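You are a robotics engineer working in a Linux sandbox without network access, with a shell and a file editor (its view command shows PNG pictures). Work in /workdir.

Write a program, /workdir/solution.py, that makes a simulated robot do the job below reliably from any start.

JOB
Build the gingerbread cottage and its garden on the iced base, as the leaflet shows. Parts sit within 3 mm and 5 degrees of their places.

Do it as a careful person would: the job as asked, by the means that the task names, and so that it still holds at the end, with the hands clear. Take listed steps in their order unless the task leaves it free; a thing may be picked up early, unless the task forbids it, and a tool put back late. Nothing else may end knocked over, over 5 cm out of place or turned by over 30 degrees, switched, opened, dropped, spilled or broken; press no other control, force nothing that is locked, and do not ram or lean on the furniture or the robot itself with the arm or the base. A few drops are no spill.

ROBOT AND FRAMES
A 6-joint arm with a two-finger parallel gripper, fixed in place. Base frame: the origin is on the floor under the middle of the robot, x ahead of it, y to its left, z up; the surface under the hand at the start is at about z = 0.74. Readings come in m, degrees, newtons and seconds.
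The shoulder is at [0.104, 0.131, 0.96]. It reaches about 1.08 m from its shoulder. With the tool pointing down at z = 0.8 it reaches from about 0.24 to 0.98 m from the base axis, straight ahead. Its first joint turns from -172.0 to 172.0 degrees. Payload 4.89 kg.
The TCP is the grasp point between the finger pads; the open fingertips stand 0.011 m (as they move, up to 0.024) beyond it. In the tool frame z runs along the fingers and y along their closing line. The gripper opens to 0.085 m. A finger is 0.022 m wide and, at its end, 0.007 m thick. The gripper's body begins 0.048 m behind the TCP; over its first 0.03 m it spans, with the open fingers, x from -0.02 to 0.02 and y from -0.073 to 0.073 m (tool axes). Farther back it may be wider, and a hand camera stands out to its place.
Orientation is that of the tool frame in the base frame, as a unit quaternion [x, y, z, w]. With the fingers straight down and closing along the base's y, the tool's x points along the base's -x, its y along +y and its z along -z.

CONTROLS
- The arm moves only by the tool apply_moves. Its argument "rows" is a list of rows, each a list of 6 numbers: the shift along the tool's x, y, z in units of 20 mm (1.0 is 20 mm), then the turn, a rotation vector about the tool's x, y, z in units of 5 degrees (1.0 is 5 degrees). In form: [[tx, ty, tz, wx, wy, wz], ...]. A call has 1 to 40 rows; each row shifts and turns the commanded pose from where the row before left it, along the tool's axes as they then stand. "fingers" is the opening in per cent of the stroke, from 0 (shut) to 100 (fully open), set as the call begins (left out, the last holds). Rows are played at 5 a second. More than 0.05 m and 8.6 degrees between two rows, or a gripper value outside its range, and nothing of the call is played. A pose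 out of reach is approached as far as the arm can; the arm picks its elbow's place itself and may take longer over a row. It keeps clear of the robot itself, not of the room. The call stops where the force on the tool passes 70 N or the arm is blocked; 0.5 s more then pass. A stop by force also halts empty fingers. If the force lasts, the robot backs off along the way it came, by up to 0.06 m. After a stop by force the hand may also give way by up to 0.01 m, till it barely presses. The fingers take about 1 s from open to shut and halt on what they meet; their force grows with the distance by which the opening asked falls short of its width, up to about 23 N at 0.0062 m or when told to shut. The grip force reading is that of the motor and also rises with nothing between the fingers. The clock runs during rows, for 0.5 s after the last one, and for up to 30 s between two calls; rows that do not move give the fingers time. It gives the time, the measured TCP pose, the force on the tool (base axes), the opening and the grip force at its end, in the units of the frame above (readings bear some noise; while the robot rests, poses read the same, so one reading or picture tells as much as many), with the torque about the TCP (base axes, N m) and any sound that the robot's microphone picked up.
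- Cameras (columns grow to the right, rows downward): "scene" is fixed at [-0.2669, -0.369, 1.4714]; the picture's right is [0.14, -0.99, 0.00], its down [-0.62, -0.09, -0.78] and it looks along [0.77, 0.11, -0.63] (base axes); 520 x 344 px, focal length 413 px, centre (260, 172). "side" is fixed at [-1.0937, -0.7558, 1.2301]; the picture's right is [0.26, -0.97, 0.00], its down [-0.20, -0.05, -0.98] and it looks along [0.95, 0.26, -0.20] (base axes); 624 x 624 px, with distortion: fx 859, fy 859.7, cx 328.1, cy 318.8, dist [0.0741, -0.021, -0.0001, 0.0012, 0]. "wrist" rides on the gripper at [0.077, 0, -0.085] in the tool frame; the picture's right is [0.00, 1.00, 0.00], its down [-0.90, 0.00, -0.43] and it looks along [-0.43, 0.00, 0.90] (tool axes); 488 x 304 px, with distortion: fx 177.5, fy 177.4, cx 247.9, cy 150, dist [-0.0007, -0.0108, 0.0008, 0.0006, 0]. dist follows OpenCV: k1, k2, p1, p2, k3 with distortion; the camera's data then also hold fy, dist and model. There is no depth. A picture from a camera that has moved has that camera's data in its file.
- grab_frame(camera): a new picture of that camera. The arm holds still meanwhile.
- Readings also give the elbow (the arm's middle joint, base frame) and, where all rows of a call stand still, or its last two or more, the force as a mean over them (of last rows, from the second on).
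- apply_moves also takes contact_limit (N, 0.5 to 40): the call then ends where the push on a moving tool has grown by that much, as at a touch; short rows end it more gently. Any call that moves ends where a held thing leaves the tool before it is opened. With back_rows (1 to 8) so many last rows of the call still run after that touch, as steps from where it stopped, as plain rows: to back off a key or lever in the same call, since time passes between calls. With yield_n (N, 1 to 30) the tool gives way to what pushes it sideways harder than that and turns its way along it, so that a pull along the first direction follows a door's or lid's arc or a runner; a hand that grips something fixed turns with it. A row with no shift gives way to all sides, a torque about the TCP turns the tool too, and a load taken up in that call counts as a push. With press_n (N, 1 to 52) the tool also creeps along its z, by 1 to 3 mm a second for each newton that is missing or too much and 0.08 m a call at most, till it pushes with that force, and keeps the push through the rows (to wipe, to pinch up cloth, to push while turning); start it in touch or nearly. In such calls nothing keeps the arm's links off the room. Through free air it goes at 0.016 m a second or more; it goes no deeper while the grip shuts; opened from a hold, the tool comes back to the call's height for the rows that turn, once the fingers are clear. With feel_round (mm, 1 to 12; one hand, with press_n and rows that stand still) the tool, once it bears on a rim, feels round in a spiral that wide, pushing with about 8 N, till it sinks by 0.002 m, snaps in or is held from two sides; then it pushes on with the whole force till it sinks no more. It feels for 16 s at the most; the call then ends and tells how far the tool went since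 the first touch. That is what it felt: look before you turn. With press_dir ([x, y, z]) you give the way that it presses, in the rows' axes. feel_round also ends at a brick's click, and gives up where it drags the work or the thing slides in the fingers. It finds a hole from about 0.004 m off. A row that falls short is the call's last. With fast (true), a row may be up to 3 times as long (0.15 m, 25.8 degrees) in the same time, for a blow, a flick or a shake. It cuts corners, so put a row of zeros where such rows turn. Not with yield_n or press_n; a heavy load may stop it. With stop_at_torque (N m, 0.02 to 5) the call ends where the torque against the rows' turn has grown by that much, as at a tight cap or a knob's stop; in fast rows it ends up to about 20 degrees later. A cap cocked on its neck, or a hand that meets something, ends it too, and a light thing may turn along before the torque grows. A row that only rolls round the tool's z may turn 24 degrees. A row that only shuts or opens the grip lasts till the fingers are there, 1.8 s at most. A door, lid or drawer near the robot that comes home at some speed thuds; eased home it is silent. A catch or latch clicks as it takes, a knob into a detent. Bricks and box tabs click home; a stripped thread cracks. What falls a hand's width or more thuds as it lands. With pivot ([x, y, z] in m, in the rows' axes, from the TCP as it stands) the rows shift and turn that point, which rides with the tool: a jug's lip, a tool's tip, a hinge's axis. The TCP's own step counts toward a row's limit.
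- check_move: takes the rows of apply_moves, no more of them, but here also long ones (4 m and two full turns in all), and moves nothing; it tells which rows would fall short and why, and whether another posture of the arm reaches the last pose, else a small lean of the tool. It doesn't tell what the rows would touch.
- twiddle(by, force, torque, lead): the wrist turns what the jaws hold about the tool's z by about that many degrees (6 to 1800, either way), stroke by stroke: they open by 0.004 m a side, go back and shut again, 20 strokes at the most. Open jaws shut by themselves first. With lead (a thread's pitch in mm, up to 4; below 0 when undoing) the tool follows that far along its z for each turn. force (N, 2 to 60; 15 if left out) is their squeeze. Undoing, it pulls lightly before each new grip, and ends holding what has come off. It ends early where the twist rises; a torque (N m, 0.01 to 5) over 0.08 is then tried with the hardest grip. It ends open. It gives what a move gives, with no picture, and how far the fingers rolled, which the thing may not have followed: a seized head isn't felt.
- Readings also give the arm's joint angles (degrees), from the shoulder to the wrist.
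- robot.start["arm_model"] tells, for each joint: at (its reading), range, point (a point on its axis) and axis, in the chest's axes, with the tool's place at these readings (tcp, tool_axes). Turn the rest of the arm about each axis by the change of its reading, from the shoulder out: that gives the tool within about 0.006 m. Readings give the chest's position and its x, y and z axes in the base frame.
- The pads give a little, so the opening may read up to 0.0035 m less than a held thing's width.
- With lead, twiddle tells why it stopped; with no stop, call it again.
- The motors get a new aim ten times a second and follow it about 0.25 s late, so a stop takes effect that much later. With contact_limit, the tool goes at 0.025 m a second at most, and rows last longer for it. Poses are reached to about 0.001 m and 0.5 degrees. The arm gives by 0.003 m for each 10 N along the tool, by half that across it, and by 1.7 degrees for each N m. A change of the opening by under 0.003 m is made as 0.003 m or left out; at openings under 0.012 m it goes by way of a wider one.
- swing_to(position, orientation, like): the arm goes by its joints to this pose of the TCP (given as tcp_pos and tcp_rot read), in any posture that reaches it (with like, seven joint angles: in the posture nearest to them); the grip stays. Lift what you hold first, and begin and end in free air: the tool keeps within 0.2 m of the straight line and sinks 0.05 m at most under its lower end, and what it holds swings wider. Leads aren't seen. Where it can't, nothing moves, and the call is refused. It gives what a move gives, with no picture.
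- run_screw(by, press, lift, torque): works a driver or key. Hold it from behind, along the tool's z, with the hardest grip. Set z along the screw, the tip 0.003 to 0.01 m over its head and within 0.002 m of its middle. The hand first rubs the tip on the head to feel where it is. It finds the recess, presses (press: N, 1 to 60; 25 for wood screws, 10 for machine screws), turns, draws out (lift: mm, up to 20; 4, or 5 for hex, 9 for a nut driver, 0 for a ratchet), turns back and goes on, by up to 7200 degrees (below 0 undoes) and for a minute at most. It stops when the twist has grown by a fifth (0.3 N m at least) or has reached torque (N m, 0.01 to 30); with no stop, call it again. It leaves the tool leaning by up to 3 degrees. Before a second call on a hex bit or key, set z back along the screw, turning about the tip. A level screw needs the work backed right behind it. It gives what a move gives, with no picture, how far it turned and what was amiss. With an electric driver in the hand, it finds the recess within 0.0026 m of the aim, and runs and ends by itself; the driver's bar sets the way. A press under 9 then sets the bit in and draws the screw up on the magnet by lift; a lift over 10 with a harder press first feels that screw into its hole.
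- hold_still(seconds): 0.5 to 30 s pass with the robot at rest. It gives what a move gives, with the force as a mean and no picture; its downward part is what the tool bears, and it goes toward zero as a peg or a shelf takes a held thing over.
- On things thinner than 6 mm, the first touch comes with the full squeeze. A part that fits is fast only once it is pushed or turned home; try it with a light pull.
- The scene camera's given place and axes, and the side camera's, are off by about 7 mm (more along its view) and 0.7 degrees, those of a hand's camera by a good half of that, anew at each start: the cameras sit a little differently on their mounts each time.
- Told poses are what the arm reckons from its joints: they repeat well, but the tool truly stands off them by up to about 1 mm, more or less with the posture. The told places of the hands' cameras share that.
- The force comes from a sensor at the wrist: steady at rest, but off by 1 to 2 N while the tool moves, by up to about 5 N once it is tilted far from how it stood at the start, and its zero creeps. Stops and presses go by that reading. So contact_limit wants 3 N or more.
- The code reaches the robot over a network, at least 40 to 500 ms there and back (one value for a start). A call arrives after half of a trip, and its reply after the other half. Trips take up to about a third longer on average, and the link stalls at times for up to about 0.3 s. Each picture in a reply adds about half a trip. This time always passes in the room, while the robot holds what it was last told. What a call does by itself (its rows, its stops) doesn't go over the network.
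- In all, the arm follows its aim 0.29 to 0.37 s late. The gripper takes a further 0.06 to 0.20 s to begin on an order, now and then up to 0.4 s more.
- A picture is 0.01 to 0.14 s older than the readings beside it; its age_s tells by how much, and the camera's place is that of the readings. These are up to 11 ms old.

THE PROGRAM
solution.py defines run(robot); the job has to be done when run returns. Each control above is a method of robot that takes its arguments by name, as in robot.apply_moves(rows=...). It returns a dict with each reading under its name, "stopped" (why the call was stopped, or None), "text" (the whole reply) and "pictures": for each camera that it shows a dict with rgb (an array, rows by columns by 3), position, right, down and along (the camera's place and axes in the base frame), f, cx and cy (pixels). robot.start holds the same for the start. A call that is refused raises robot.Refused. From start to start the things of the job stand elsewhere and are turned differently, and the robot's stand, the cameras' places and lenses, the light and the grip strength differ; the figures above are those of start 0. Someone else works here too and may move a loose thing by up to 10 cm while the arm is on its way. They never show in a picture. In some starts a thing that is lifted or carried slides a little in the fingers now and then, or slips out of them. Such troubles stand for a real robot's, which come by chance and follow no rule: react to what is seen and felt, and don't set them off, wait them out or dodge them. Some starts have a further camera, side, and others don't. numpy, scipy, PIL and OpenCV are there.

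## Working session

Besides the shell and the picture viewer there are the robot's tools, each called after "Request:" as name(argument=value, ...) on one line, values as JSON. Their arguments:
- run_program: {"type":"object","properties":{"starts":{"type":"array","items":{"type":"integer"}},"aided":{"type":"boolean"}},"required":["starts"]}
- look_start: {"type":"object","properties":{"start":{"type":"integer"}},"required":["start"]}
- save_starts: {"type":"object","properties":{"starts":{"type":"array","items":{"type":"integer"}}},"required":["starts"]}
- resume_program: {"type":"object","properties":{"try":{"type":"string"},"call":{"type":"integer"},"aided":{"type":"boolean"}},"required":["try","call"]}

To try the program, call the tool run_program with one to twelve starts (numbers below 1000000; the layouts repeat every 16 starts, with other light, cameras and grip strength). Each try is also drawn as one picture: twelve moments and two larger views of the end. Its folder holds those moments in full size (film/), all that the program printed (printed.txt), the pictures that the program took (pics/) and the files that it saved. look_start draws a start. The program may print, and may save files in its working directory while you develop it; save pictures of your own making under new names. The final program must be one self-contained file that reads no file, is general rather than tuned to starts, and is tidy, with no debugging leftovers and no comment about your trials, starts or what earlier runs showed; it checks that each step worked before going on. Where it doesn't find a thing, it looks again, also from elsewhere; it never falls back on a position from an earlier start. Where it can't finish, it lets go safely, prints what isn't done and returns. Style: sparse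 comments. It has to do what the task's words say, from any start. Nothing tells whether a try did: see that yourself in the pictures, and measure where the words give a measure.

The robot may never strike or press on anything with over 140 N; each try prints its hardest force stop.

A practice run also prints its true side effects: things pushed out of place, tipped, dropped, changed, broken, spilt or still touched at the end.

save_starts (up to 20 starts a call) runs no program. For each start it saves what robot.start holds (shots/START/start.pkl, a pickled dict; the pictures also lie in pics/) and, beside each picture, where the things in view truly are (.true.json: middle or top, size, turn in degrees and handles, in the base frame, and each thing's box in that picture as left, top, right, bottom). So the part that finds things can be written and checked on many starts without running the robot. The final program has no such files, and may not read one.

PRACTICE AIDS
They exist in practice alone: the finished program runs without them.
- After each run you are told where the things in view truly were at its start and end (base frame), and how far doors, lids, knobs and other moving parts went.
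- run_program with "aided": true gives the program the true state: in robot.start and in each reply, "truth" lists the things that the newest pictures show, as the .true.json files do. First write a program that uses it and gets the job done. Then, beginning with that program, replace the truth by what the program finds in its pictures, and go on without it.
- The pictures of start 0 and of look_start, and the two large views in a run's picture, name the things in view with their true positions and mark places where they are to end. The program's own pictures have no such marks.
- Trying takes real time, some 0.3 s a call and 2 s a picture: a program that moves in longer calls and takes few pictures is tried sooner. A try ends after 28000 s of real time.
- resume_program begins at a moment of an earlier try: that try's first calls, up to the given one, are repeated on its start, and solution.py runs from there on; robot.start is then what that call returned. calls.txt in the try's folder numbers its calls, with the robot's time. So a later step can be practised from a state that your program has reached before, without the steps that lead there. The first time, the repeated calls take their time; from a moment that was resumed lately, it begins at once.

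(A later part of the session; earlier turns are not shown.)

```bash
cd /workdir && cat src/40_bench.py
```

```text
# ---------------------------------------------------------------- the robot at the board

CAMERA = frame((77, 0, -85), (0, -25.5, 0))
DOWN = frame(turn=(0, 180, 0))
HALF_TURN = yawed((0, 0, 0), 180)
RACKS = [frame((-300, y, 0)) for y in (-100, -30, 40, 110)]
GROUND = [(box(1000, 1000, -60, -BOARD_THICKNESS), frame()), (box(420, 150, -BOARD_THICKNESS, 0), frame())]
LEAFLET = Prism([(215, -10), (350, 270), (500, 270), (500, -10)], 600), yawed((0, 0, 0), 90)
FITTINGS = [(box(128, 98, 0, ICING - 2), frame()), (box(13, 13, 0, 20), frame((-210, -100, 0))),
            *[(box(70, 12, 0, 12), rack) for rack in RACKS],
            *[(box(44, 12, 0, 12), frame((x, 105, 0))) for x in (225, 325)],
            *[(box(14, 6, 0, 18), frame((355, y, 0))) for y in (-78, -2)]]
FRONT_CORNERS = (-160, -120), (110, -120)
CARRY_HEIGHT = 22
CARRY_STEP = 14


def hand_down(point, heading):
    """The tool pointing down, with its camera looking toward the heading."""
    return yawed(point, heading) @ DOWN


def tilt(tool):
    return angle(tool[:3, 2], -UP)


def viewpoint(target, heading, elevation, distance, dip):
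    """With dip, the target shows by so much above the picture's middle, away from the fingers."""
    return yawed(target, heading) @ frame(turn=(0, 90 + elevation, 0)) @ frame((0, 0, -distance), (0, dip, 0)) @ inv(CAMERA)


def placed(pose, balls):
    return np.column_stack([carry(pose, balls[:, :3]), balls[:, 3]])


def distances(points, things):
    return np.min([shape.distance(carry(inv(pose), points)) for shape, pose in things], axis=0)


def clearance(balls, things):
    return (distances(balls[:, :3], things) - balls[:, 3]).min()


def rim_points(shape):
    return np.vstack([shape.edges(1e4 * np.array(eye))[::2, :3] for eye in ((0, 1, 0), (1, 0.5, -1))])


class Grip:
    """The tool's pose in a part's frame, the part's width there, and how open and from how far back the hand comes."""
    slack = 15

    def __init__(self, pose, width, opening, back):
        self.pose, self.width, self.opening = pose, width, opening
        self.lead = -back * UP

    def enter(self, arm, tool):
        return arm.feel(tool, 5, 5) < 2

    def way_out(self, tool):
        return self.lead * 1.2


class Pinch(Grip):
    """Takes a lying biscuit by the edges of an ear, with the hand leaning toward the ear's end.

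    The ear's frame has x toward that end and z out of the biscuit's face.
    """

    def __init__(self, ear, lean, width, opening, slack):
        sine, cosine = np.sin(np.radians(lean)), np.cos(np.radians(lean))
        corner = ear @ frame((min(22 * cosine, 6.2 * cosine / max(sine, 0.1)), 0, 0.5), (0, lean, 0))
        super().__init__(corner @ hand_down((-11, 0, fingertip(opening)), 0), width, opening, 0)
        self.along, _, self.out = (inv(self.pose) @ ear)[:3, :3].T
        self.lead, self.slack = 30 * self.out, slack
        self.rise = 1.3 + (fingertip(width) - fingertip(opening)) * cosine

    def enter(self, arm, tool):
        if arm.feel(tool @ frame(-5.5 * self.out), 3) > 5.5:
            return False
        arm.move(arm.aim @ frame(self.rise * self.out))
        return True

    def way_out(self, tool):
        return 40 * max(self.along, self.out, key=lambda way: tool[2, :3] @ way)


class Bench:
    """Knows the board's pose and the parts; load is the part in the hand and held its pose in the tool frame."""

    def __init__(self, robot):
        self.arm = Arm(robot)
        self.first_pictures = robot.start['pictures']
        self.mount, self.tint = np.eye(4), 1.0
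        self.board = self.load = self.held = self.grip = None
        self.parts, self.tried = [], []

    def on_board(self, things):
        return [(shape, self.board @ pose) for shape, pose in things]

    def known(self, *but):
        return [(part.shape, part.pose) for part in self.parts
                if part.pose is not None and part is not self.load and part not in but]

    def things(self, *but):
        return self.on_board([*GROUND, LEAFLET, *FITTINGS]) + self.known(*but)

    def screens(self, *but):
        """All that may hide an edge in a picture."""
        load = [(self.load.shape, self.arm.tool @ self.held)] if self.load and self.load not in but else []
        return self.on_board(FITTINGS) + self.known(*but) + load

    def spread(self, opening):
        """Sets the empty fingers, higher up if they have no room for that."""
        arm = self.arm
        if abs(arm.opening - opening) > 2:
            if opening > arm.opening and clearance(placed(arm.aim, hand_balls(opening)), self.things()) < 4:
                arm.move(raised(arm.aim, 50))
            arm.fingers(opening)

    def look(self):
        return View(self.arm.picture('wrist'), self.mount, self.arm.tool, self.arm.opening, self.tint)

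    def look_at(self, point, heading, elevation=64.5, distance=200, dip=0):
        """A picture of the point from the nearest viewpoint that is free; the heading is in the board frame."""
        target = carry(inv(self.board), point)
        changes = itertools.product((0, 25, -25, 50, -50, 90, -90), (0, 10, -10, 20), (0, 40, -40, 80))
        for turn, lower, farther in sorted(changes, key=lambda k: abs(k[0]) / 2 + abs(k[1]) + abs(k[2]) / 4):
            plan = self.plan(self.board @ viewpoint(target, heading + turn, elevation - lower, distance + farther, dip), 8)
            if plan:
                self.arm.move(*plan)
                return self.look()
        raise Trouble('no viewpoint is free')

    def overviews(self, first):
        """Pairs of wide pictures: of this place first, then of the whole board from two sides."""
        self.spread(80)
        first = carry(inv(self.board), first) * (1, 1, 0)
        targets = sorted([(-330, 0, 0), (-160, 0, 0), (0, -110, 0), (0, 120, 0), (150, 0, 0), (340, 0, 0)],
                         key=lambda target: np.linalg.norm(target - first))
        for target, heading in [(first, 90), (first, 0), *itertools.product(targets, [90]), *itertools.product(targets, [150])]:
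            beside = carry(self.board @ yawed(target, heading), [(0, 60, 0), (0, -60, 0)])
            with contextlib.suppress(Trouble):
                yield [self.look_at(point, heading, 68, 290, 10) for point in beside]

    def find_base(self):
        arm = self.arm
        height = TABLE + BOARD_THICKNESS
        views = [View(picture, tool=arm.tool if name == 'wrist' else None, opening=arm.opening)
                 for name, picture in self.first_pictures.items()]
        guesses = sorted((spot_base(view, height, arm.tool[:2, 3], 750, 6) for view in views), key=lambda g: -g[0])
        spots = [pose[:2, 3] for score, pose in guesses if score > 0.4]
        spots += [600 * np.array([np.cos(a), np.sin(a)]) for a in np.radians([-30, 0, -60, 30])]
        for spot in spots:
            goal = hand_down((*(spot - 40 * unit(spot)), height + 280), np.degrees(np.arctan2(spot[1], spot[0])))
            if arm.route(arm.tool, arm.joints, goal) is None:
                continue
            arm.move(goal)
            view = self.look()
            score, board = spot_base(view, height, spot, 330, 3)
            if score > 0.45:
                board, share = refine([view], BASE_TOP, board, (10, 10, 20, 0, 0, 5), reaches=(4, 3, 2, 1.5))
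                if share > 0.6:
                    return board
        raise Trouble('the iced base was not found')

    def survey(self):
        """Finds the base, calibrates the hand's camera on it and takes the grey of the board."""
        self.board = self.find_base()
        views, boards = [], []
        for heading, elevation in ((90, 85), (90, 52), (0, 75), (-30, 58), (180, 60), (170, 82)):
            view = self.look_at(carry(self.board, ICING * UP), heading, elevation, 185)
            board = search([view], BASE_TOP, around(self.board, x=(10, 1), y=(10, 1), z=(8, 4)))
            board, share = refine([view], BASE_TOP, board, (5, 5, 8, 2, 2, 2), reaches=(4, 3, 2, 1.5))
            if share > 0.5:
                views.append(view)
                boards.append(board)
        if len(views) < 4:
            raise Trouble('the iced base was not seen well enough')
        self.mount, self.board, miss = calibrate(views, boards, self.board)
        if miss > 0.5:
            raise Trouble('the views of the base do not agree')
        bare = carry(self.board, [(x, y, 0) for x in span(160, 20) for y in (-130, 130)])
        grey = np.median(np.vstack([colours[seen] for colours, seen in (view.colours(bare) for view in views)]), 0)
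        self.tint = np.array([1, 1, 0.92]) * grey[1] / grey

    def board_in(self, view):
        """The board's pose as this picture shows it, which cancels the arm's own error here."""
        board, share = refine([view], BASE_TOP, self.board, (1, 1, 0.5, 0, 0, 0.2), self.screens())
        return board if share > 0.5 else self.board

    def tool_balls(self):
        balls = hand_balls(self.arm.opening)
        if self.load:
            rims = carry(self.held, self.load.rims)
            balls = np.vstack([balls, np.column_stack([rims, np.zeros(len(rims))])])
        return balls

    def room(self, stations, balls, things):
        return clearance(np.vstack([np.vstack([placed(pose, balls), self.arm.link_balls(joints)])
                                    for pose, joints in stations]), things)

    def legs(self, corners):
        """The stations on each leg of a way through these poses, or None where the joints don't allow it."""
        pose, joints, legs = self.arm.tool, self.arm.joints, []
        for corner in corners:
            found = self.arm.route(pose, joints, corner)
            if found is None:
                return None
            legs.append(found[2])
            pose, joints = found[2][-1]
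        return legs

    def plan(self, goal, margin=2.0, via=None, then=None):
        """The lowest free way to the goal: up, across and down. The arm has to have room for a last move to then."""
        arm, things, balls = self.arm, self.things(), self.tool_balls()
        if clearance(placed(goal, balls), things) < margin:
            return None
        low, high = sorted((arm.aim[2, 3], goal[2, 3]))
        for height in (low, high, *np.arange(high + 20, self.board[2, 3] + 330, 20)):
            for marks in ([] if via is None else [[arm.aim, via, goal]]) + [[arm.aim, goal]]:
                corners = [raised(pose, max(height - pose[2, 3], 0)) for pose in marks] + [goal]
                legs = self.legs(corners + [goal if then is None else then])
                if (legs and clearance(arm.link_balls(legs[-1][-1][1]), things) > 2
                        and self.room(sum(legs[1:-2], []), balls, things) > 12
                        and self.room(legs[-2], balls, things) >= margin):
                    return [c for c, last in zip(corners, [arm.aim] + corners) if max(gap(c, last)) > 0.01] or [goal]
        return None

    def travel(self, goals, **options):
        """Goes to the first of these poses that has a free way, and gives its index."""
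        for index, goal in enumerate(goals):
            plan = self.plan(goal, **options)
            if plan:
                self.arm.move(*plan, step=CARRY_STEP if self.load else TRAVEL_STEP)
                return index
        raise Trouble('no way is free')

    def haul(self, spot):
        """Carries the load low to a spot beside its place, round the cottage if need be; not if it is nearer as it is."""
        arm, pose = self.arm, inv(self.board) @ self.arm.aim @ self.held
        here, place = pose[:2, 3], self.load.place[:2, 3]
        if np.linalg.norm(here - place) < np.linalg.norm(spot - place) + 30:
            return
        rise = max(ICING + CARRY_HEIGHT - carry(pose, self.load.rims)[:, 2].min(), 0)
        ways = [np.array([here, *corners, spot]) for count in range(3) for corners in itertools.permutations(FRONT_CORNERS, count)]
        for way in sorted(ways, key=lambda way: np.linalg.norm(np.diff(way, axis=0), axis=1).sum()):
            corners = [self.board @ frame((*(point - here), rise)) @ pose @ inv(self.held) for point in way]
            legs = self.legs(corners)
            if legs and self.room(sum(legs[1:], []), self.tool_balls(), self.things()) > 10:
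                return arm.move(*corners, step=CARRY_STEP)

    def reach(self, part, grips):
        """Brings the open hand to the first grip that has room, and gives it. Those that were tried before come last."""
        arm, things = self.arm, self.things(part)
        for grip in sorted(grips, key=lambda grip: sum(max(gap(part.pose @ grip.pose, old)) < 6 for old in self.tried)):
            tool, balls = part.pose @ grip.pose, hand_balls(grip.opening)
            if min(clearance(placed(tool @ frame(k * grip.lead), balls), things) for k in (0, 0.5)) > 1:
                self.spread(grip.opening)
                plan = self.plan(tool @ frame(grip.lead), then=tool)
                if plan:
                    self.tried.append(tool)
                    arm.move(*plan)
                    return grip
        raise Trouble('the hand has no room to take it')

    def grasp(self, part, grip):
        arm, tool = self.arm, part.pose @ grip.pose
        arm.move(tool @ frame(0.85 * grip.lead))
        if not grip.enter(arm, tool):
            raise Trouble('the fingers met something')
        if part.fragile:
            for short in (0.3, 0.5, 0.6, 0.6):
                arm.fingers(grip.width + 7)
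                arm.fingers(grip.width - short)
                if arm.squeeze > 2:
                    break
        else:
            arm.fingers(grip.width - 3)
        if arm.squeeze < 0.8 or abs(arm.opening - grip.width) > 2.9:
            raise Trouble('the fingers did not close on it')
        self.load, self.held, self.grip, arm.holding = part, inv(arm.tool) @ part.pose, grip, True

    def release(self):
        """Opens the fingers and draws them back."""
        arm, grip = self.arm, self.grip
        self.load.pose = arm.tool @ self.held
        self.load, self.held, arm.holding = None, None, False
        arm.fingers(min(grip.width + grip.slack, 85))
        arm.move(arm.aim @ frame(grip.way_out(arm.aim)), step=8)

    def free_spots(self):
        """Roomy spots on the board or on the table beside it, the best first."""
        spots = np.array([(x, y, 0.0) for x in range(-390, 530, 15) for y in range(-120, 121, 15)])
        spots[spots[:, 0] > 420, 2] = -BOARD_THICKNESS
        points = carry(self.board, spots)
        room = np.min([distances(points + 8 * UP, self.things()[len(GROUND):]), abs(spots[:, 0] - 420),
                       175 - abs(spots[:, 1]), np.full(len(spots), 75)], axis=0)
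        chosen = []
        for spot in spots[np.argsort(0.08 * np.linalg.norm(points - self.arm.tool[:3, 3], axis=1) - room)[:400]]:
            if all(np.linalg.norm(spot - other) > 40 for other in chosen):
                chosen.append(spot)
        return chosen[:10]

    def bring_to_rest(self, attitudes):
        """Takes the load over a free spot, in the first of these attitudes that suits the hand. Gives its pose down there."""
        things, balls, spots = self.things(), self.tool_balls(), self.free_spots()
        for attitude in attitudes:
            points = carry(attitude, self.load.rims)
            centred = frame(-np.r_[(points.min(0) + points.max(0))[:2] / 2, points[:, 2].min()]) @ attitude
            for spot in spots if tilt(attitude @ inv(self.held)) < 68 else []:
                poses = [yawed(spot, yaw) @ centred for yaw in range(0, 360, 15)]
                for pose in sorted(poses, key=lambda pose: 2 * pose[1, 2] - (pose @ inv(self.held))[1, 2]):
                    goal = self.board @ pose @ inv(self.held)
                    if (clearance(placed(goal, balls), things[len(GROUND):]) > 10
                            and clearance(placed(raised(goal, 4), balls), things[:len(GROUND)]) > 2):
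                        plan = self.plan(raised(goal, 25), then=goal)
                        if plan:
                            self.arm.move(*plan, step=CARRY_STEP)
                            return self.board @ pose
        raise Trouble('no spot is free to put it down')

    def set_down(self, pose):
        goal = pose @ inv(self.held)
        self.arm.move(raised(goal, 15), step=8)
        self.arm.feel(raised(goal, -3), 3)
        self.release()

    def lose_load(self):
        self.load.pose = self.arm.tool @ self.held
        self.load.forget()
        self.load, self.held, self.arm.holding = None, None, False

    def back_off(self):
        """Gets the hand clear after a step that failed."""
        arm = self.arm
        if not self.load and self.grip and arm.opening < self.grip.width + 1:
            arm.fingers(min(self.grip.width + self.grip.slack, 85))
        for shift in [25 * UP] if self.load else [-30 * arm.aim[:3, 2], 50 * UP]:
            goal = frame(shift) @ arm.aim
            if goal[2, 3] < self.board[2, 3] + 260 and arm.route(arm.tool, arm.joints, goal):
                arm.feel(goal, 10, 5)
```

```bash
cd /workdir && sed -n 1,330p src/50_parts.py
```

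```text
# ---------------------------------------------------------------- the parts

class Part:
    """place is in the board frame. pose is where the part was last seen; if None, hint is where to look first."""
    middle = np.zeros(3)
    lies_loose = True
    fragile = False

    def __init__(self, bench, name, shape, place, hint):
        self.bench, self.arm = bench, bench.arm
        self.name, self.shape, self.rims, self.place = name, shape, rim_points(shape), place
        self.pose, self.hint = None, carry(bench.board, hint)
        self.views = []
        self.done = False
        self.patience = 40

    def fit(self, views, pose, doubt, **options):
        return refine(views, self.shape, pose, doubt, self.bench.screens(self), **options)

    def askew(self, turned):
        return min(gap(turned, way)[1] for way in (np.eye(4), HALF_TURN))

    def in_place(self, shift=3, turn=5):
        place = self.bench.board @ self.place
        return (np.linalg.norm(carry(self.pose, self.middle) - carry(place, self.middle)) < shift
                and self.askew(inv(place) @ self.pose) < turn)

    def forget(self):
        if self.pose is not None:
            self.pose, self.hint = None, carry(self.pose, self.middle)

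    def may_be_at(self, point):
        x, y, z = carry(inv(self.bench.board), point)
        others = self.bench.known(self)
        return abs(x) < 600 and abs(y) < 260 and -25 < z < 190 and distances(point[None], others)[0] > 3

    def hunt(self):
        """Looks for the part from afar and measures it from close by."""
        self.forget()
        checked = []
        for views in self.bench.overviews(self.hint):
            points = [point for point in self.sightings(views)
                      if self.may_be_at(point) and all(np.linalg.norm(point - old) > 12 for old in checked)]
            for point in sorted(points, key=lambda point: np.linalg.norm(point - self.hint))[:2]:
                checked.append(point)
                self.pose = self.measure(point)
                if self.pose is not None:
                    return
        self.patience -= 12
        raise Trouble('it was not found')

    def advance(self):
        """Takes the next step with this part. It is done once it is seen in its place."""
        if self.bench.load is not self:
            if self.pose is None or not self.confirm():
                self.hunt()
            self.done = self.in_place()
        if not self.done:
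            self.patience -= 1
            self.work()

    def work(self):
        if self.bench.load is not self:
            self.fetch()
        self.put()

    def fetch(self):
        grip = self.bench.reach(self, self.grips())
        pose, share = self.last_look(self.bench.look())
        if share < 0.42:
            self.forget()
            raise Trouble('it is no longer there')
        self.pose = pose
        self.bench.grasp(self, grip)
        self.lift()

    def lift(self):
        self.arm.move(raised(self.arm.aim, 30), step=8)

    def put_aside(self):
        """Lays the held part on a free spot as it lay before."""
        attitude = frame(turn=turn_of(inv(self.bench.board) @ self.pose))
        self.bench.set_down(self.bench.bring_to_rest([attitude]))


# An ear's inner end (x, z), its direction from z, its width, the opening to come with and the slack to leave with.
EARS = {WALL: [((52.5, 48), 0, 13.8, 18, 1.6), ((0, 33), 90, 66, 80, 12)],
        GABLE: [((60.8, 59.8), 45, 9.9, 24, 14), ((54.5, 18), 180, 13.8, 18, 1.6)],
        NOTCHED_TREE: [((0, 33), 0, 54, 66, 12), ((0, 11), 180, 36, 48, 12)],
        POINTED_TREE: [((0, 33), 0, 54, 66, 12), ((0, 55), 0, 40, 52, 12)]}


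class Biscuit(Part):
    """A wall, gable or tree. It waits in a rack, is taken at a height and goes entry mm down into slots or notches.

    stop is a flat spot of icing beside its place. A biscuit that has fallen is first stood up on a free spot.
    """
    SEATED = (3, 0.7, 0.5, 4, 0.2, 0.5)
    LOOSE = (3, 3, 3, 4, 3, 3)
    lies_loose = False

    def __init__(self, bench, name, shape, rack, place, height, entry, stop):
        super().__init__(bench, name, shape, place, rack[:3, 3])
        self.rack, self.entry, self.stop = rack, entry, stop
        self.middle, self.pose = shape.middle, bench.board @ rack
        self.fragile = shape in (NOTCHED_TREE, POINTED_TREE)
        self.top_grips = [Grip(hand_down((0, 0, height), heading), 7, 24, shape.high[2] + 36 - height) for heading in (0, 180)]

    def doubt(self):
        local = inv(self.bench.board @ self.rack) @ self.pose
        return self.SEATED if abs(local[1:3, 3]).max() < 1.5 and local[2, 2] > 0.98 else self.LOOSE

    def confirm(self):
        bench = self.bench
        lengthwise = (inv(bench.board) @ self.pose)[:3, 0]
        heading = 150 if abs(lengthwise[0]) > 0.7 else 125
        guess, self.views = self.pose, []
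        for turn in (0, -100):
            self.views.append(bench.look_at(carry(guess, self.middle), heading + turn, 60, 135 + self.middle[2]))
            pose = search(self.views, self.shape, around(guess, x=(5, 1), rx=(7, 0.7)), bench.screens(self))
            pose, share = self.fit(self.views, pose, self.doubt())
            if share > 0.45:
                self.pose = pose
                if turn or self.doubt() == self.SEATED or self.in_place():
                    return True
        return False

    def patches(self, views):
        return [patch(view, is_green if self.fragile else is_brown, self.bench.known(self)) for view in views]

    def sightings(self, views):
        return crossings(views, [middles(mask) for mask in self.patches(views)], 12)

    def measure(self, point):
        self.views = [self.bench.look_at(point, heading, 56, 220, 12) for heading in (20, 90, 160)]
        patches = self.patches(self.views)
        closer = [p for p in crossings(self.views, [middles(mask) for mask in patches], 20) if np.linalg.norm(p - point) < 50]
        upturn = frame(self.middle, (0, 180, 0)) @ frame(-self.middle)
        for point in sorted(closer, key=lambda p: np.linalg.norm(p - point))[:1] + [point]:
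            fits = [self.fit(self.views, pose @ way, self.LOOSE, reaches=(4, 3, 2, 1.5, 1.5))
                    for pose in best_covers(self.views, patches, self.shape, point) for way in (np.eye(4), upturn)]
            pose, share = max(fits, key=lambda fit: fit[1])
            if share > 0.55:
                return pose
        return None

    def grips(self):
        """The top first; then those with which it can be stood up, and last those with which it can only be moved."""
        others = face_grips(self.shape)
        for ((x, z), turn, *sizes), side, face in itertools.product(EARS[self.shape], (1, -1), (1, -1)):
            ear = from_axes((side * x, 0, z), frame(turn=(0, side * turn, 0))[:3, 2], (0, face, 0))
            others += [Pinch(ear, lean, *sizes) for lean in (0, 20, 35, 45, 55, 65)]
        facing = self.bench.board @ hand_down((0, 0, 0), 170)

        def effort(grip):
            now, upright = tilt(self.pose @ grip.pose), tilt(grip.pose)
            return (max(now, upright) if upright < 63 else 100 + now) + 0.03 * gap(self.pose @ grip.pose, facing)[1]

        return [grip for grips in (self.top_grips, others) for grip in sorted(grips, key=effort)
                if tilt(self.pose @ grip.pose) < 72]

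    def last_look(self, view):
        return self.fit(self.views + [view], self.pose, self.doubt())

    def lift(self):
        bench, grip = self.bench, self.bench.grip
        if grip in self.top_grips:
            bench.held = inv(grip.pose) @ frame((grip.pose @ bench.held)[:3, 3] * (1, 0, 1))
            self.arm.move(self.arm.aim @ frame((0, 0, -18)), step=6)
        else:
            super().lift()
            self.find_in_hand()

    def find_in_hand(self):
        bench, view = self.bench, self.bench.look()
        tips = view.tool @ frame((0, 0, 20))
        poses = around(tips, x=(8, 1), z=(8, 1), ry=(12, 2)) @ inv(tips) @ view.tool @ bench.held
        pose, share = refine([view], self.shape, search([view], self.shape, poses), self.LOOSE, reaches=(4, 3, 2, 1.5))
        if share > 0.5:
            bench.held = inv(view.tool) @ pose

    def stand_up(self):
        pose = self.bench.bring_to_rest([np.eye(4), *lying(self.bench.grip, (1, -1))])
        self.find_in_hand()
        self.bench.set_down(pose)

    def touch_down(self, stop):
        """Sets the foot on flat icing, which levels the part and tells how deep it hangs in the fingers."""
        bench, arm = self.bench, self.arm
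        arm.feel(raised(stop @ inv(bench.held), -1.5), 3 if self.fragile else 5)
        sunk = (arm.tool @ bench.held - stop)[2, 3]
        bench.held = inv(arm.tool) @ raised(arm.tool @ bench.held, -sunk)

    def sight(self):
        """Measures the base and the held part in one picture, and gives the board's pose."""
        bench, view = self.bench, self.bench.look()
        bench.held = inv(view.tool) @ refine([view], self.shape, view.tool @ bench.held, (0, 0.5, 0, 0.5, 0, 0.5))[0]
        return bench.board_in(view)

    def corner_first(self, seat):
        """Dips one corner into the slot, draws it to the slot's end and lets the rest follow."""
        arm, half = self.arm, self.shape.outline[0, 0]
        slant = np.degrees(np.arcsin(3 / half))

        def corner_at(x, z, slant):
            return seat @ frame((half + x, 0, z), (0, slant, 0)) @ frame((-half, 0, 0)) @ inv(self.bench.held)

        arm.land(corner_at(-2.5, 13, slant))
        if arm.feel(corner_at(-2.5, 5.5, slant), 3):
            return False
        arm.move(corner_at(1.5, 5.5, slant), corner_at(1.5, 5, 0), corner_at(0, 4, 0), step=1.5)
        return arm.feel(corner_at(0, -2.5, 0), 3 if self.fragile else 5) < 5

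    def straight_down(self, seat):
        arm, goal = self.arm, seat @ inv(self.bench.held)
        arm.land(raised(goal, self.entry + 10))
        return arm.feel(raised(goal, -2.5), 3 if self.fragile else 5) < 8

    def put(self):
        bench, arm = self.bench, self.arm
        if bench.grip not in self.top_grips:
            return self.stand_up()
        facing = bench.board @ hand_down((0, 0, 0), 135)
        places = sorted((self.place, self.place @ HALF_TURN), key=lambda p: gap(bench.board @ p @ inv(bench.held), facing)[1])
        stops = [bench.board @ frame((*self.stop, ICING) - self.place[:3, 3]) @ place for place in places]
        hovers = [raised(stop @ inv(bench.held), CARRY_HEIGHT) for stop in stops]
        side = np.copysign(165, (inv(bench.board) @ arm.aim)[0, 3])
        along = min((bench.board @ frame((side, self.stop[1], ICING + CARRY_HEIGHT)) @ way @ inv(bench.held)
                     for way in (np.eye(4), HALF_TURN)), key=lambda via: gap(via, arm.aim)[1])
        choice = bench.travel(hovers, via=along if gap(arm.aim, hovers[0])[0] > 150 else None)
        place, stop = places[choice], stops[choice]
        for miss in (0, 0.8, -0.8, 1.6, -1.6):
            self.touch_down(stop)
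            above = raised(bench.board @ place @ inv(bench.held), self.entry + 14)
            arm.move(raised(arm.aim, above[2, 3] - arm.aim[2, 3]), above, step=12)
            board = self.sight()
            if self.entry == 10:
                seated = self.corner_first(board @ place @ frame((0, miss, 0)))
            else:
                seated = self.straight_down(board @ place @ frame((miss, 0, 0)))
            if seated:
                return bench.release()
            back = stop @ inv(bench.held)
            arm.move(raised(above, 6), raised(back, above[2, 3] + 6 - back[2, 3]), step=8)
        self.patience -= 4
        raise Trouble('it did not go into its place')


def face_grips(shape):
    """Grips on a biscuit's faces, from all round its rim."""
    grips = []
    for turn, heading in itertools.product(range(0, 360, 30), (0, 180)):
        ray = frame(shape.middle, (0, turn, 0))
        steps = np.arange(90.0)
        rim = steps[shape.distance(carry(ray, steps[:, None] * UP)) == 0].max(initial=0)
        grips.append(Grip(ray @ hand_down((0, 0, rim + 4), heading), 2 * shape.half, 24, 36))
    return grips


def lying(grip, faces):
    """Attitudes of a biscuit with one of these faces up: flat, or lifted on the side of the hand."""
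    flats = [frame(turn=(90 * face, 0, 0)) for face in faces]
    return [frame(turn=lift * unit(np.cross(UP, (flat @ grip.pose)[:3, 2]))) @ flat for lift in (0, 25, 40) for flat in flats]


class Knobbed(Part):
    """A part that is found by a round knob of one colour."""

    def knobs(self, view):
        return blobs(view, self.colour, self.bench.board[2, 3] + 15, self.radius)

    def sightings(self, views):
        return crossings(views, [self.knobs(view) for view in views], 4)

    def measure(self, point):
        views = []
        for heading in (45, 135, 90, 200):
            view = self.bench.look_at(point, heading, 60, 185, 6)
            for pair in ([other, view] for other in views):
                near = [p for p in self.sightings(pair) if self.may_be_at(p) and np.linalg.norm(p - point) < 60]
                if near:
                    self.views = pair
                    return self.pose_from(min(near, key=lambda p: np.linalg.norm(p - point)))
            views.append(view)
        return None

    def confirm(self):
        pose = self.measure(carry(self.pose, self.knob))
        self.pose = self.pose if pose is None else pose
        return pose is not None


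class Roof(Knobbed):
    colour, radius, knob = staticmethod(is_red), 10, GUMDROP

    def fit(self, views, pose, doubt):
        return super().fit([view.unpiped() for view in views], pose, doubt)

    def pose_from(self, knob):
        views, screens = [view.unpiped() for view in self.views], self.bench.screens(self)
        poses = np.vstack([around(yawed(knob, yaw), rx=(60, 4), ry=(60, 4)) for yaw in range(0, 180, 4)])
        pose = search(views, ROOF, poses @ frame(-GUMDROP))
        pose = search(views, ROOF, around(pose, x=(4, 2), y=(4, 2), z=(4, 2), rz=(3, 1.5)), screens)
        pose, share = self.fit(self.views, pose, (3,) * 6)
        return pose if share > 0.5 else None

    def confirm(self):
        bench = self.bench
        if self.in_place(15, 10):
            place = bench.board @ self.place
            self.views = [bench.look_at(place[:3, 3], 90 + np.copysign(50, self.place[0, 2]), 60, 200)]
            pose = search([self.views[0].unpiped()], ROOF, around(place, x=(6, 1), y=(8, 1), rz=(6, 1.5)), bench.screens(self))
            pose, share = self.fit(self.views, pose, (2, 2, 0.3, 0.3, 0.3, 3))
            if share > 0.5:
                self.pose = pose
                if self.in_place():
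                    return True
        return super().confirm()

    def grips(self):
        facing = self.bench.board @ hand_down((0, 0, 0), 90)
        poses = sorted((hand_down((0, 0, 32), heading) for heading in range(0, 360, 45)),
                       key=lambda pose: gap(self.pose @ pose, facing)[1] + 400 * abs(pose[1, 0]))
        return [Grip(pose, 18, 40, 40) for pose in poses]

    def last_look(self, view):
        pose, share = self.fit([view], self.pose, (2, 2, 0.5, 0.5, 0.5, 2))
        seen = view.project(carry(pose, GUMDROP))
```

```bash
cd /workdir && sed -n 331,620p src/50_parts.py
```

```text
        return pose, share * any(np.linalg.norm(pixel - seen) < 7 for pixel in self.knobs(view))

    def lift(self):
        self.bench.held[1, 3] = 0
        self.arm.move(self.arm.aim @ frame((0, 0, -40)), step=8)

    def put(self):
        """Lays it on the gables too high up and slides it down to their stubs."""
        bench, arm = self.bench, self.arm
        bench.haul((100, 5) if self.place[0, 2] > 0 else (-175, -40))
        ways = sorted((np.eye(4), HALF_TURN), key=lambda way: -(self.place @ way @ inv(bench.held))[2, 0])
        way = ways[bench.travel([bench.board @ self.place @ frame((-12, 0, 30)) @ way @ inv(bench.held) for way in ways])]
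        place = bench.board_in(bench.look()) @ self.place

        def tool_at(x, z):
            return place @ frame((x, 0, z)) @ way @ inv(bench.held)

        arm.move(tool_at(-12, 18))
        height = arm.feel(tool_at(-12, -5), 3.5) - 5
        if height < -4:
            raise Trouble('it did not come to lie on the gables')
        arm.move(tool_at(-10, height + 1.5))
        arm.feel(tool_at(0, height + 1.5), 3)
        bench.release()


class Stick(Part):
    DOUBT = (3, 3, 1, 1, 0, 2)

    def __init__(self, bench, name, shape, place, cradle):
        super().__init__(bench, name, shape, place, cradle)
        self.pose = bench.board @ frame(cradle)

    def askew(self, turned):
        return min(angle(turned[:3, 1], way) for way in ((0, 1, 0), (0, -1, 0)))

    def confirm(self):
        bench = self.bench
        self.views = [bench.look_at(self.pose[:3, 3], 45, 64.5, 170)]
        pose = search(self.views, STICK, around(self.pose, x=(5, 1), y=(20, 1)), bench.screens(self))
        pose, share = self.fit(self.views, pose, self.DOUBT)
        if share > 0.45:
            self.pose = pose
        return share > 0.45

    def sightings(self, views):
        x = carry(inv(self.bench.board), views[0].at_height(views[0].centre, self.bench.board[2, 3]))[0]
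        points = RANDOM.uniform((x - 300, -200, -5), (x + 300, 210, 50), (30000, 3))
        points[::5, 2] += 90
        pose, score = stripiest(views, carry(self.bench.board, points))
        return [pose[:3, 3]] if score > 0.5 else []

    def measure(self, point):
        self.views = [self.bench.look_at(point, heading, 60, 190, 10) for heading in (30, 120)]
        pose, score = stripiest(self.views, point + RANDOM.normal(0, 15, (10000, 3)))
        pose = from_axes(pose[:3, 3], np.cross(pose[:3, 1], UP), np.cross(np.cross(pose[:3, 1], UP), pose[:3, 1]))
        pose = search(self.views, STICK, around(pose, x=(4, 1), y=(30, 1), z=(4, 1), rz=(2, 1)), self.bench.screens(self))
        pose, share = self.fit(self.views, pose, (3, 3, 3, 3, 0, 3))
        return pose if score > 0.5 and share > 0.45 else None

    def grips(self):
        facing = self.bench.board @ hand_down((0, 0, 0), 90)
        rated = [(abs(shift) + abs(lean), frame((0, shift, 0), (0, lean, 0)) @ hand_down((0, 0, fingertip(12) - 4), heading))
                 for shift in span(45, 15) for lean in span(30, 15) for heading in (90, -90)]
        rated.sort(key=lambda pair: pair[0] + 0.01 * gap(self.pose @ pair[1], facing)[1])
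        return [Grip(pose, 12, opening, 32) for opening in (32, 18) for _, pose in rated]

    def last_look(self, view):
        return self.fit(self.views + [view], self.pose, self.DOUBT)

    def put(self):
        bench, arm = self.bench, self.arm
        bench.held = from_axes(bench.held[:3, 3], np.cross(UP, bench.held[:3, 1]), -UP)
        bench.haul((100, 5))
        facing = bench.board @ hand_down((0, 0, 0), 90)
        places = sorted((self.place, self.place @ HALF_TURN), key=lambda p: gap(bench.board @ p @ inv(bench.held), facing)[1])
        place = places[bench.travel([bench.board @ raised(place, 22) @ inv(bench.held) for place in places])]
        view = bench.look()
        bench.held = inv(view.tool) @ refine([view], STICK, view.tool @ bench.held, (0.5, 1, 2, 1, 0, 0.5))[0]
        goal = bench.board_in(view) @ place @ inv(bench.held)
        arm.move(raised(goal, 12))
        if arm.feel(raised(goal, -2), 3) > 9:
            raise Trouble('it did not come to lie on the ridge')
        bench.release()


class Lollipop(Knobbed):
    """It is planted with the hand aslant. If it can't be taken that way, it is first laid on a free spot."""
    colour, radius, knob = staticmethod(is_orange), 15, np.zeros(3)
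    middle = 0.39 * TIP
    STOP = (26, 12, ICING - SLOT_FLOOR)

    def askew(self, turned):
        return angle(turned[:3, 2], UP)

    def in_hole(self):
        return np.linalg.norm(carry(self.pose, TIP) - carry(self.bench.board @ self.place, TIP)) < 6

    def pose_from(self, knob):
        views, screens = self.views, self.bench.screens(self)
        ball = search(views, BALL, around(frame(knob), x=(5, 1), y=(5, 1), z=(8, 1)), screens)
        ball, share = refine(views, BALL, ball, (3, 3, 3, 0, 0, 0), screens)
        if share < 0.5:
            return None
        poses = np.array([ball @ yawed((0, 0, 0), yaw) @ frame(turn=(0, 90 - dip, 0))
                          for yaw in range(0, 360, 2) for dip in range(-40, 41, 2)])
        tip = carry(self.bench.board @ self.place, TIP)
        planted = angle(ball[:3, 3] - tip, UP) < 25 and np.linalg.norm(ball[:3, 3] - tip) < 75
        pose = from_axes(ball[:3, 3], (1, 0, 0), ball[:3, 3] - tip) if planted else whitest(views, poses)
        pose, share = self.fit(views, pose, (1, 1, 1, 3, 3, 0))
        return pose if share > 0.5 else None

    def confirm(self):
        bench = self.bench
        if self.in_hole():
            views = [bench.look_at(carry(self.pose, TIP / 2), heading, 50, 170) for heading in (150, 230)]
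            poses = around(bench.board @ self.place @ frame(TIP), rx=(18, 1), ry=(18, 1)) @ frame(-TIP)
            self.pose, share = self.fit(views, search(views, LOLLIPOP, poses, bench.screens(self)), (2, 2, 1, 3, 3, 0))
            if share > 0.5 and self.in_hole():
                return True
        return super().confirm()

    @staticmethod
    def plantable(held):
        stick = -held[:3, 2]
        return 24 < angle(stick, UP) < 60 and angle(stick * (1, 1, 0), (1, 0, 0)) < 35

    def grips(self):
        """Ways to take the ball from above, the handiest first."""
        ball, stick = self.pose[:3, 3], -self.pose[:3, 2]
        rated = []
        for lean, toward, heading in itertools.product((0, 12, 24, 36, 48), range(0, 360, 30), range(0, 360, 15)):
            tool = yawed(ball, toward) @ frame(turn=(0, lean, 0)) @ hand_down((0, 0, 0), heading - toward)
            local = stick @ tool[:3, :3]
            if (lean or not toward) and abs(local[1]) < 0.6 and local[2] > -0.2:
                pose = inv(self.pose) @ tool @ frame((2, 0, -fingertip(30)))
                effort = abs(angle(local, UP) - 42) if self.plantable(inv(pose)) else 200 + lean
                rated.append((effort + 100 * abs(local[1]), pose))
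        rated.sort(key=lambda pair: pair[0])
        return [Grip(pose @ frame(depth * UP), 28.5, opening, 40)
                for depth, opening in ((8, 44), (4.5, 37), (2, 37)) for _, pose in rated]

    def last_look(self, view):
        return refine([view], BALL, self.pose, (1, 1, 0.3, 0, 0, 0), self.bench.screens(self))

    def lift(self):
        self.bench.held[1, 3] = 0
        super().lift()

    def sight(self, stop):
        """Sets the tip on flat icing, where one picture tells its place. Gives the board's pose."""
        bench, arm = self.bench, self.arm
        if arm.feel(raised(stop @ inv(bench.held), -8), 3) == 0:
            raise Trouble('its tip did not touch the icing')
        view = bench.look()
        board = bench.board_in(view)
        tip = carry(inv(board) @ view.tool @ bench.held, TIP)
        nib = search([view], NIB, around(board @ frame((*tip[:2], ICING)), x=(12, 0.4), y=(8, 0.4)))
        ball = carry(view.tool, bench.held[:3, 3]) + (ICING - tip[2]) * UP
        pose = from_axes(nib[:3, 3], (view.tool @ bench.held)[:3, 0], ball - nib[:3, 3]) @ frame(-TIP)
        bench.held = inv(view.tool) @ pose
        return board

    def put(self):
        bench, arm = self.bench, self.arm
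        if not self.plantable(bench.held) or bench.grip.opening < 44:
            return self.put_aside()
        bench.haul((185, 20))
        places = sorted((self.place @ yawed((0, 0, 0), yaw) for yaw in range(0, 360, 15)),
                        key=lambda place: (place @ inv(bench.held))[0, 2])
        things, balls = bench.things(), hand_balls(44)
        places = [p for p in places if clearance(placed(bench.board @ p @ inv(bench.held), balls), things) > 6]
        stops = [bench.board @ frame(self.STOP) @ place for place in places]
        choice = bench.travel([raised(stop, 20) @ inv(bench.held) for stop in stops])
        board = self.sight(stops[choice])
        for miss in ((0, 0), (3, 0), (-3, 0), (0, 3), (0, -3)):
            goal = board @ frame((*miss, 0)) @ places[choice] @ inv(bench.held)
            arm.move(raised(arm.aim, 8), step=6)
            arm.land(raised(goal, 16))
            if arm.feel(raised(goal, -4), 3) < 7:
                return bench.release()
        raise Trouble('it did not go into its hole')

    def straighten(self):
        """The square hole has play. Eased over from one corner into the far one, the stick stays there upright."""
        bench, arm = self.bench, self.arm
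        lean = (inv(bench.board @ self.place) @ self.pose)[:3, 3] * (1, 1, 0)
        corner = np.sign(lean)
        goal = -0.6 * corner if abs(lean[:2]).min() > 7.5 else 9.5 * corner
        way = unit(goal - lean)

        def behind(board, ball, back, turn):
            point = ball - (23 + back) * way + (fingertip(16) - 8) * UP
            return board @ self.place @ hand_down(point, np.degrees(np.arctan2(way[1], way[0])) + turn)

        arm.fingers(16)
        turn = 180 * bench.travel([raised(behind(bench.board, lean, 6, turn), 30) for turn in (0, 180)])
        board = bench.board_in(bench.look())
        if arm.feel(behind(board, lean, 6, turn), 3):
            raise Trouble('the fingers met something')
        arm.move(behind(board, goal, 0, turn), step=1.2)
        arm.move(behind(board, goal, 8, turn), step=1.2)
        arm.move(raised(arm.aim, 35))

    def work(self):
        if self.bench.load is not self and self.in_hole():
            self.straighten()
        else:
            super().work()


# ---------------------------------------------------------------- the job

def kit(bench):
    """The parts in the leaflet's order."""
    def wall(name, rack, x):
        return Biscuit(bench, name, WALL, rack, yawed((x, HOUSE[1], SLOT_FLOOR), 90), 66, 10, (x - 14, HOUSE[1]))

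    def gable(name, rack, y, stop):
        return Biscuit(bench, name, GABLE, rack, frame((HOUSE[0], y, ICING)), 102, 56, (HOUSE[0], stop))

    def roof(name, yaw, hint):
        return Roof(bench, name, ROOF, yawed((*HOUSE, ICING + 118), yaw) @ frame(turn=(0, 45, 0)) @ frame((39.8, 0, 0)), hint)

    return [wall('right wall', RACKS[1], HOUSE[0] + 42), wall('left wall', RACKS[0], HOUSE[0] - 42),
            gable('window gable', RACKS[3], HOUSE[1] + 40, 82), gable('door gable', RACKS[2], HOUSE[1] - 40, -74),
            roof('left roof', 180, (240, -90, 0)), roof('right roof', 0, (240, 10, 0)),
            Stick(bench, 'candy stick', STICK, frame((*HOUSE, ICING + 124.5)), (355, -40, 20)),
            Biscuit(bench, 'notched tree', NOTCHED_TREE, frame((225, 105, 0)), frame((*TREE, SLOT_FLOOR)),
                    72, 10, (88, -5)),
            Biscuit(bench, 'pointed tree', POINTED_TREE, frame((325, 105, 0)), yawed((*TREE, SLOT_FLOOR), 90),
                    107.5, 82, (100, 18)),
            Lollipop(bench, 'lollipop', LOLLIPOP, frame((*HOLE, SLOT_FLOOR + 66)), (-200, 0, 0))]


def take_stock(bench):
    """Finds the parts that lie about, so that the hand keeps clear of them."""
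    for part in bench.parts:
        if part.pose is None:
            try:
                part.hunt()
            except Trouble as trouble:
                print(f'{part.name}: {trouble}')
                bench.back_off()


def build(bench):
    """Works on the first part that isn't done. What only lies in its place is seen to again after any trouble."""
    while not all(part.done for part in bench.parts):
        part = bench.load or next(part for part in bench.parts if not part.done)
        if part.patience < 0:
            raise Trouble(f'the {part.name} could not be put in its place')
        try:
            part.advance()
        except Trouble as trouble:
            print(f'{part.name}: {trouble}')
            part.patience -= 1
            if isinstance(trouble, Slipped):
                bench.lose_load()
            bench.back_off()
            for other in bench.parts:
                other.done &= not other.lies_loose


def run(robot):
    bench = Bench(robot)
    try:
        bench.survey()
        bench.parts = kit(bench)
        take_stock(bench)
        build(bench)
        robot.hold_still(seconds=8)
        for part in bench.parts:
            part.done = not part.lies_loose
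        build(bench)
        print('The cottage and its garden are built.')
    except (Trouble, robot.Refused) as trouble:
        print(f'Stopped: {trouble}. Not done:', ', '.join(p.name for p in bench.parts if not p.done) or 'all parts')
    try:
        if bench.load:
            bench.load.put_aside()
        bench.arm.move(raised(bench.arm.aim, 60))
    except (Trouble, robot.Refused) as trouble:
        print(f'The hand could not be taken away: {trouble}.')
```

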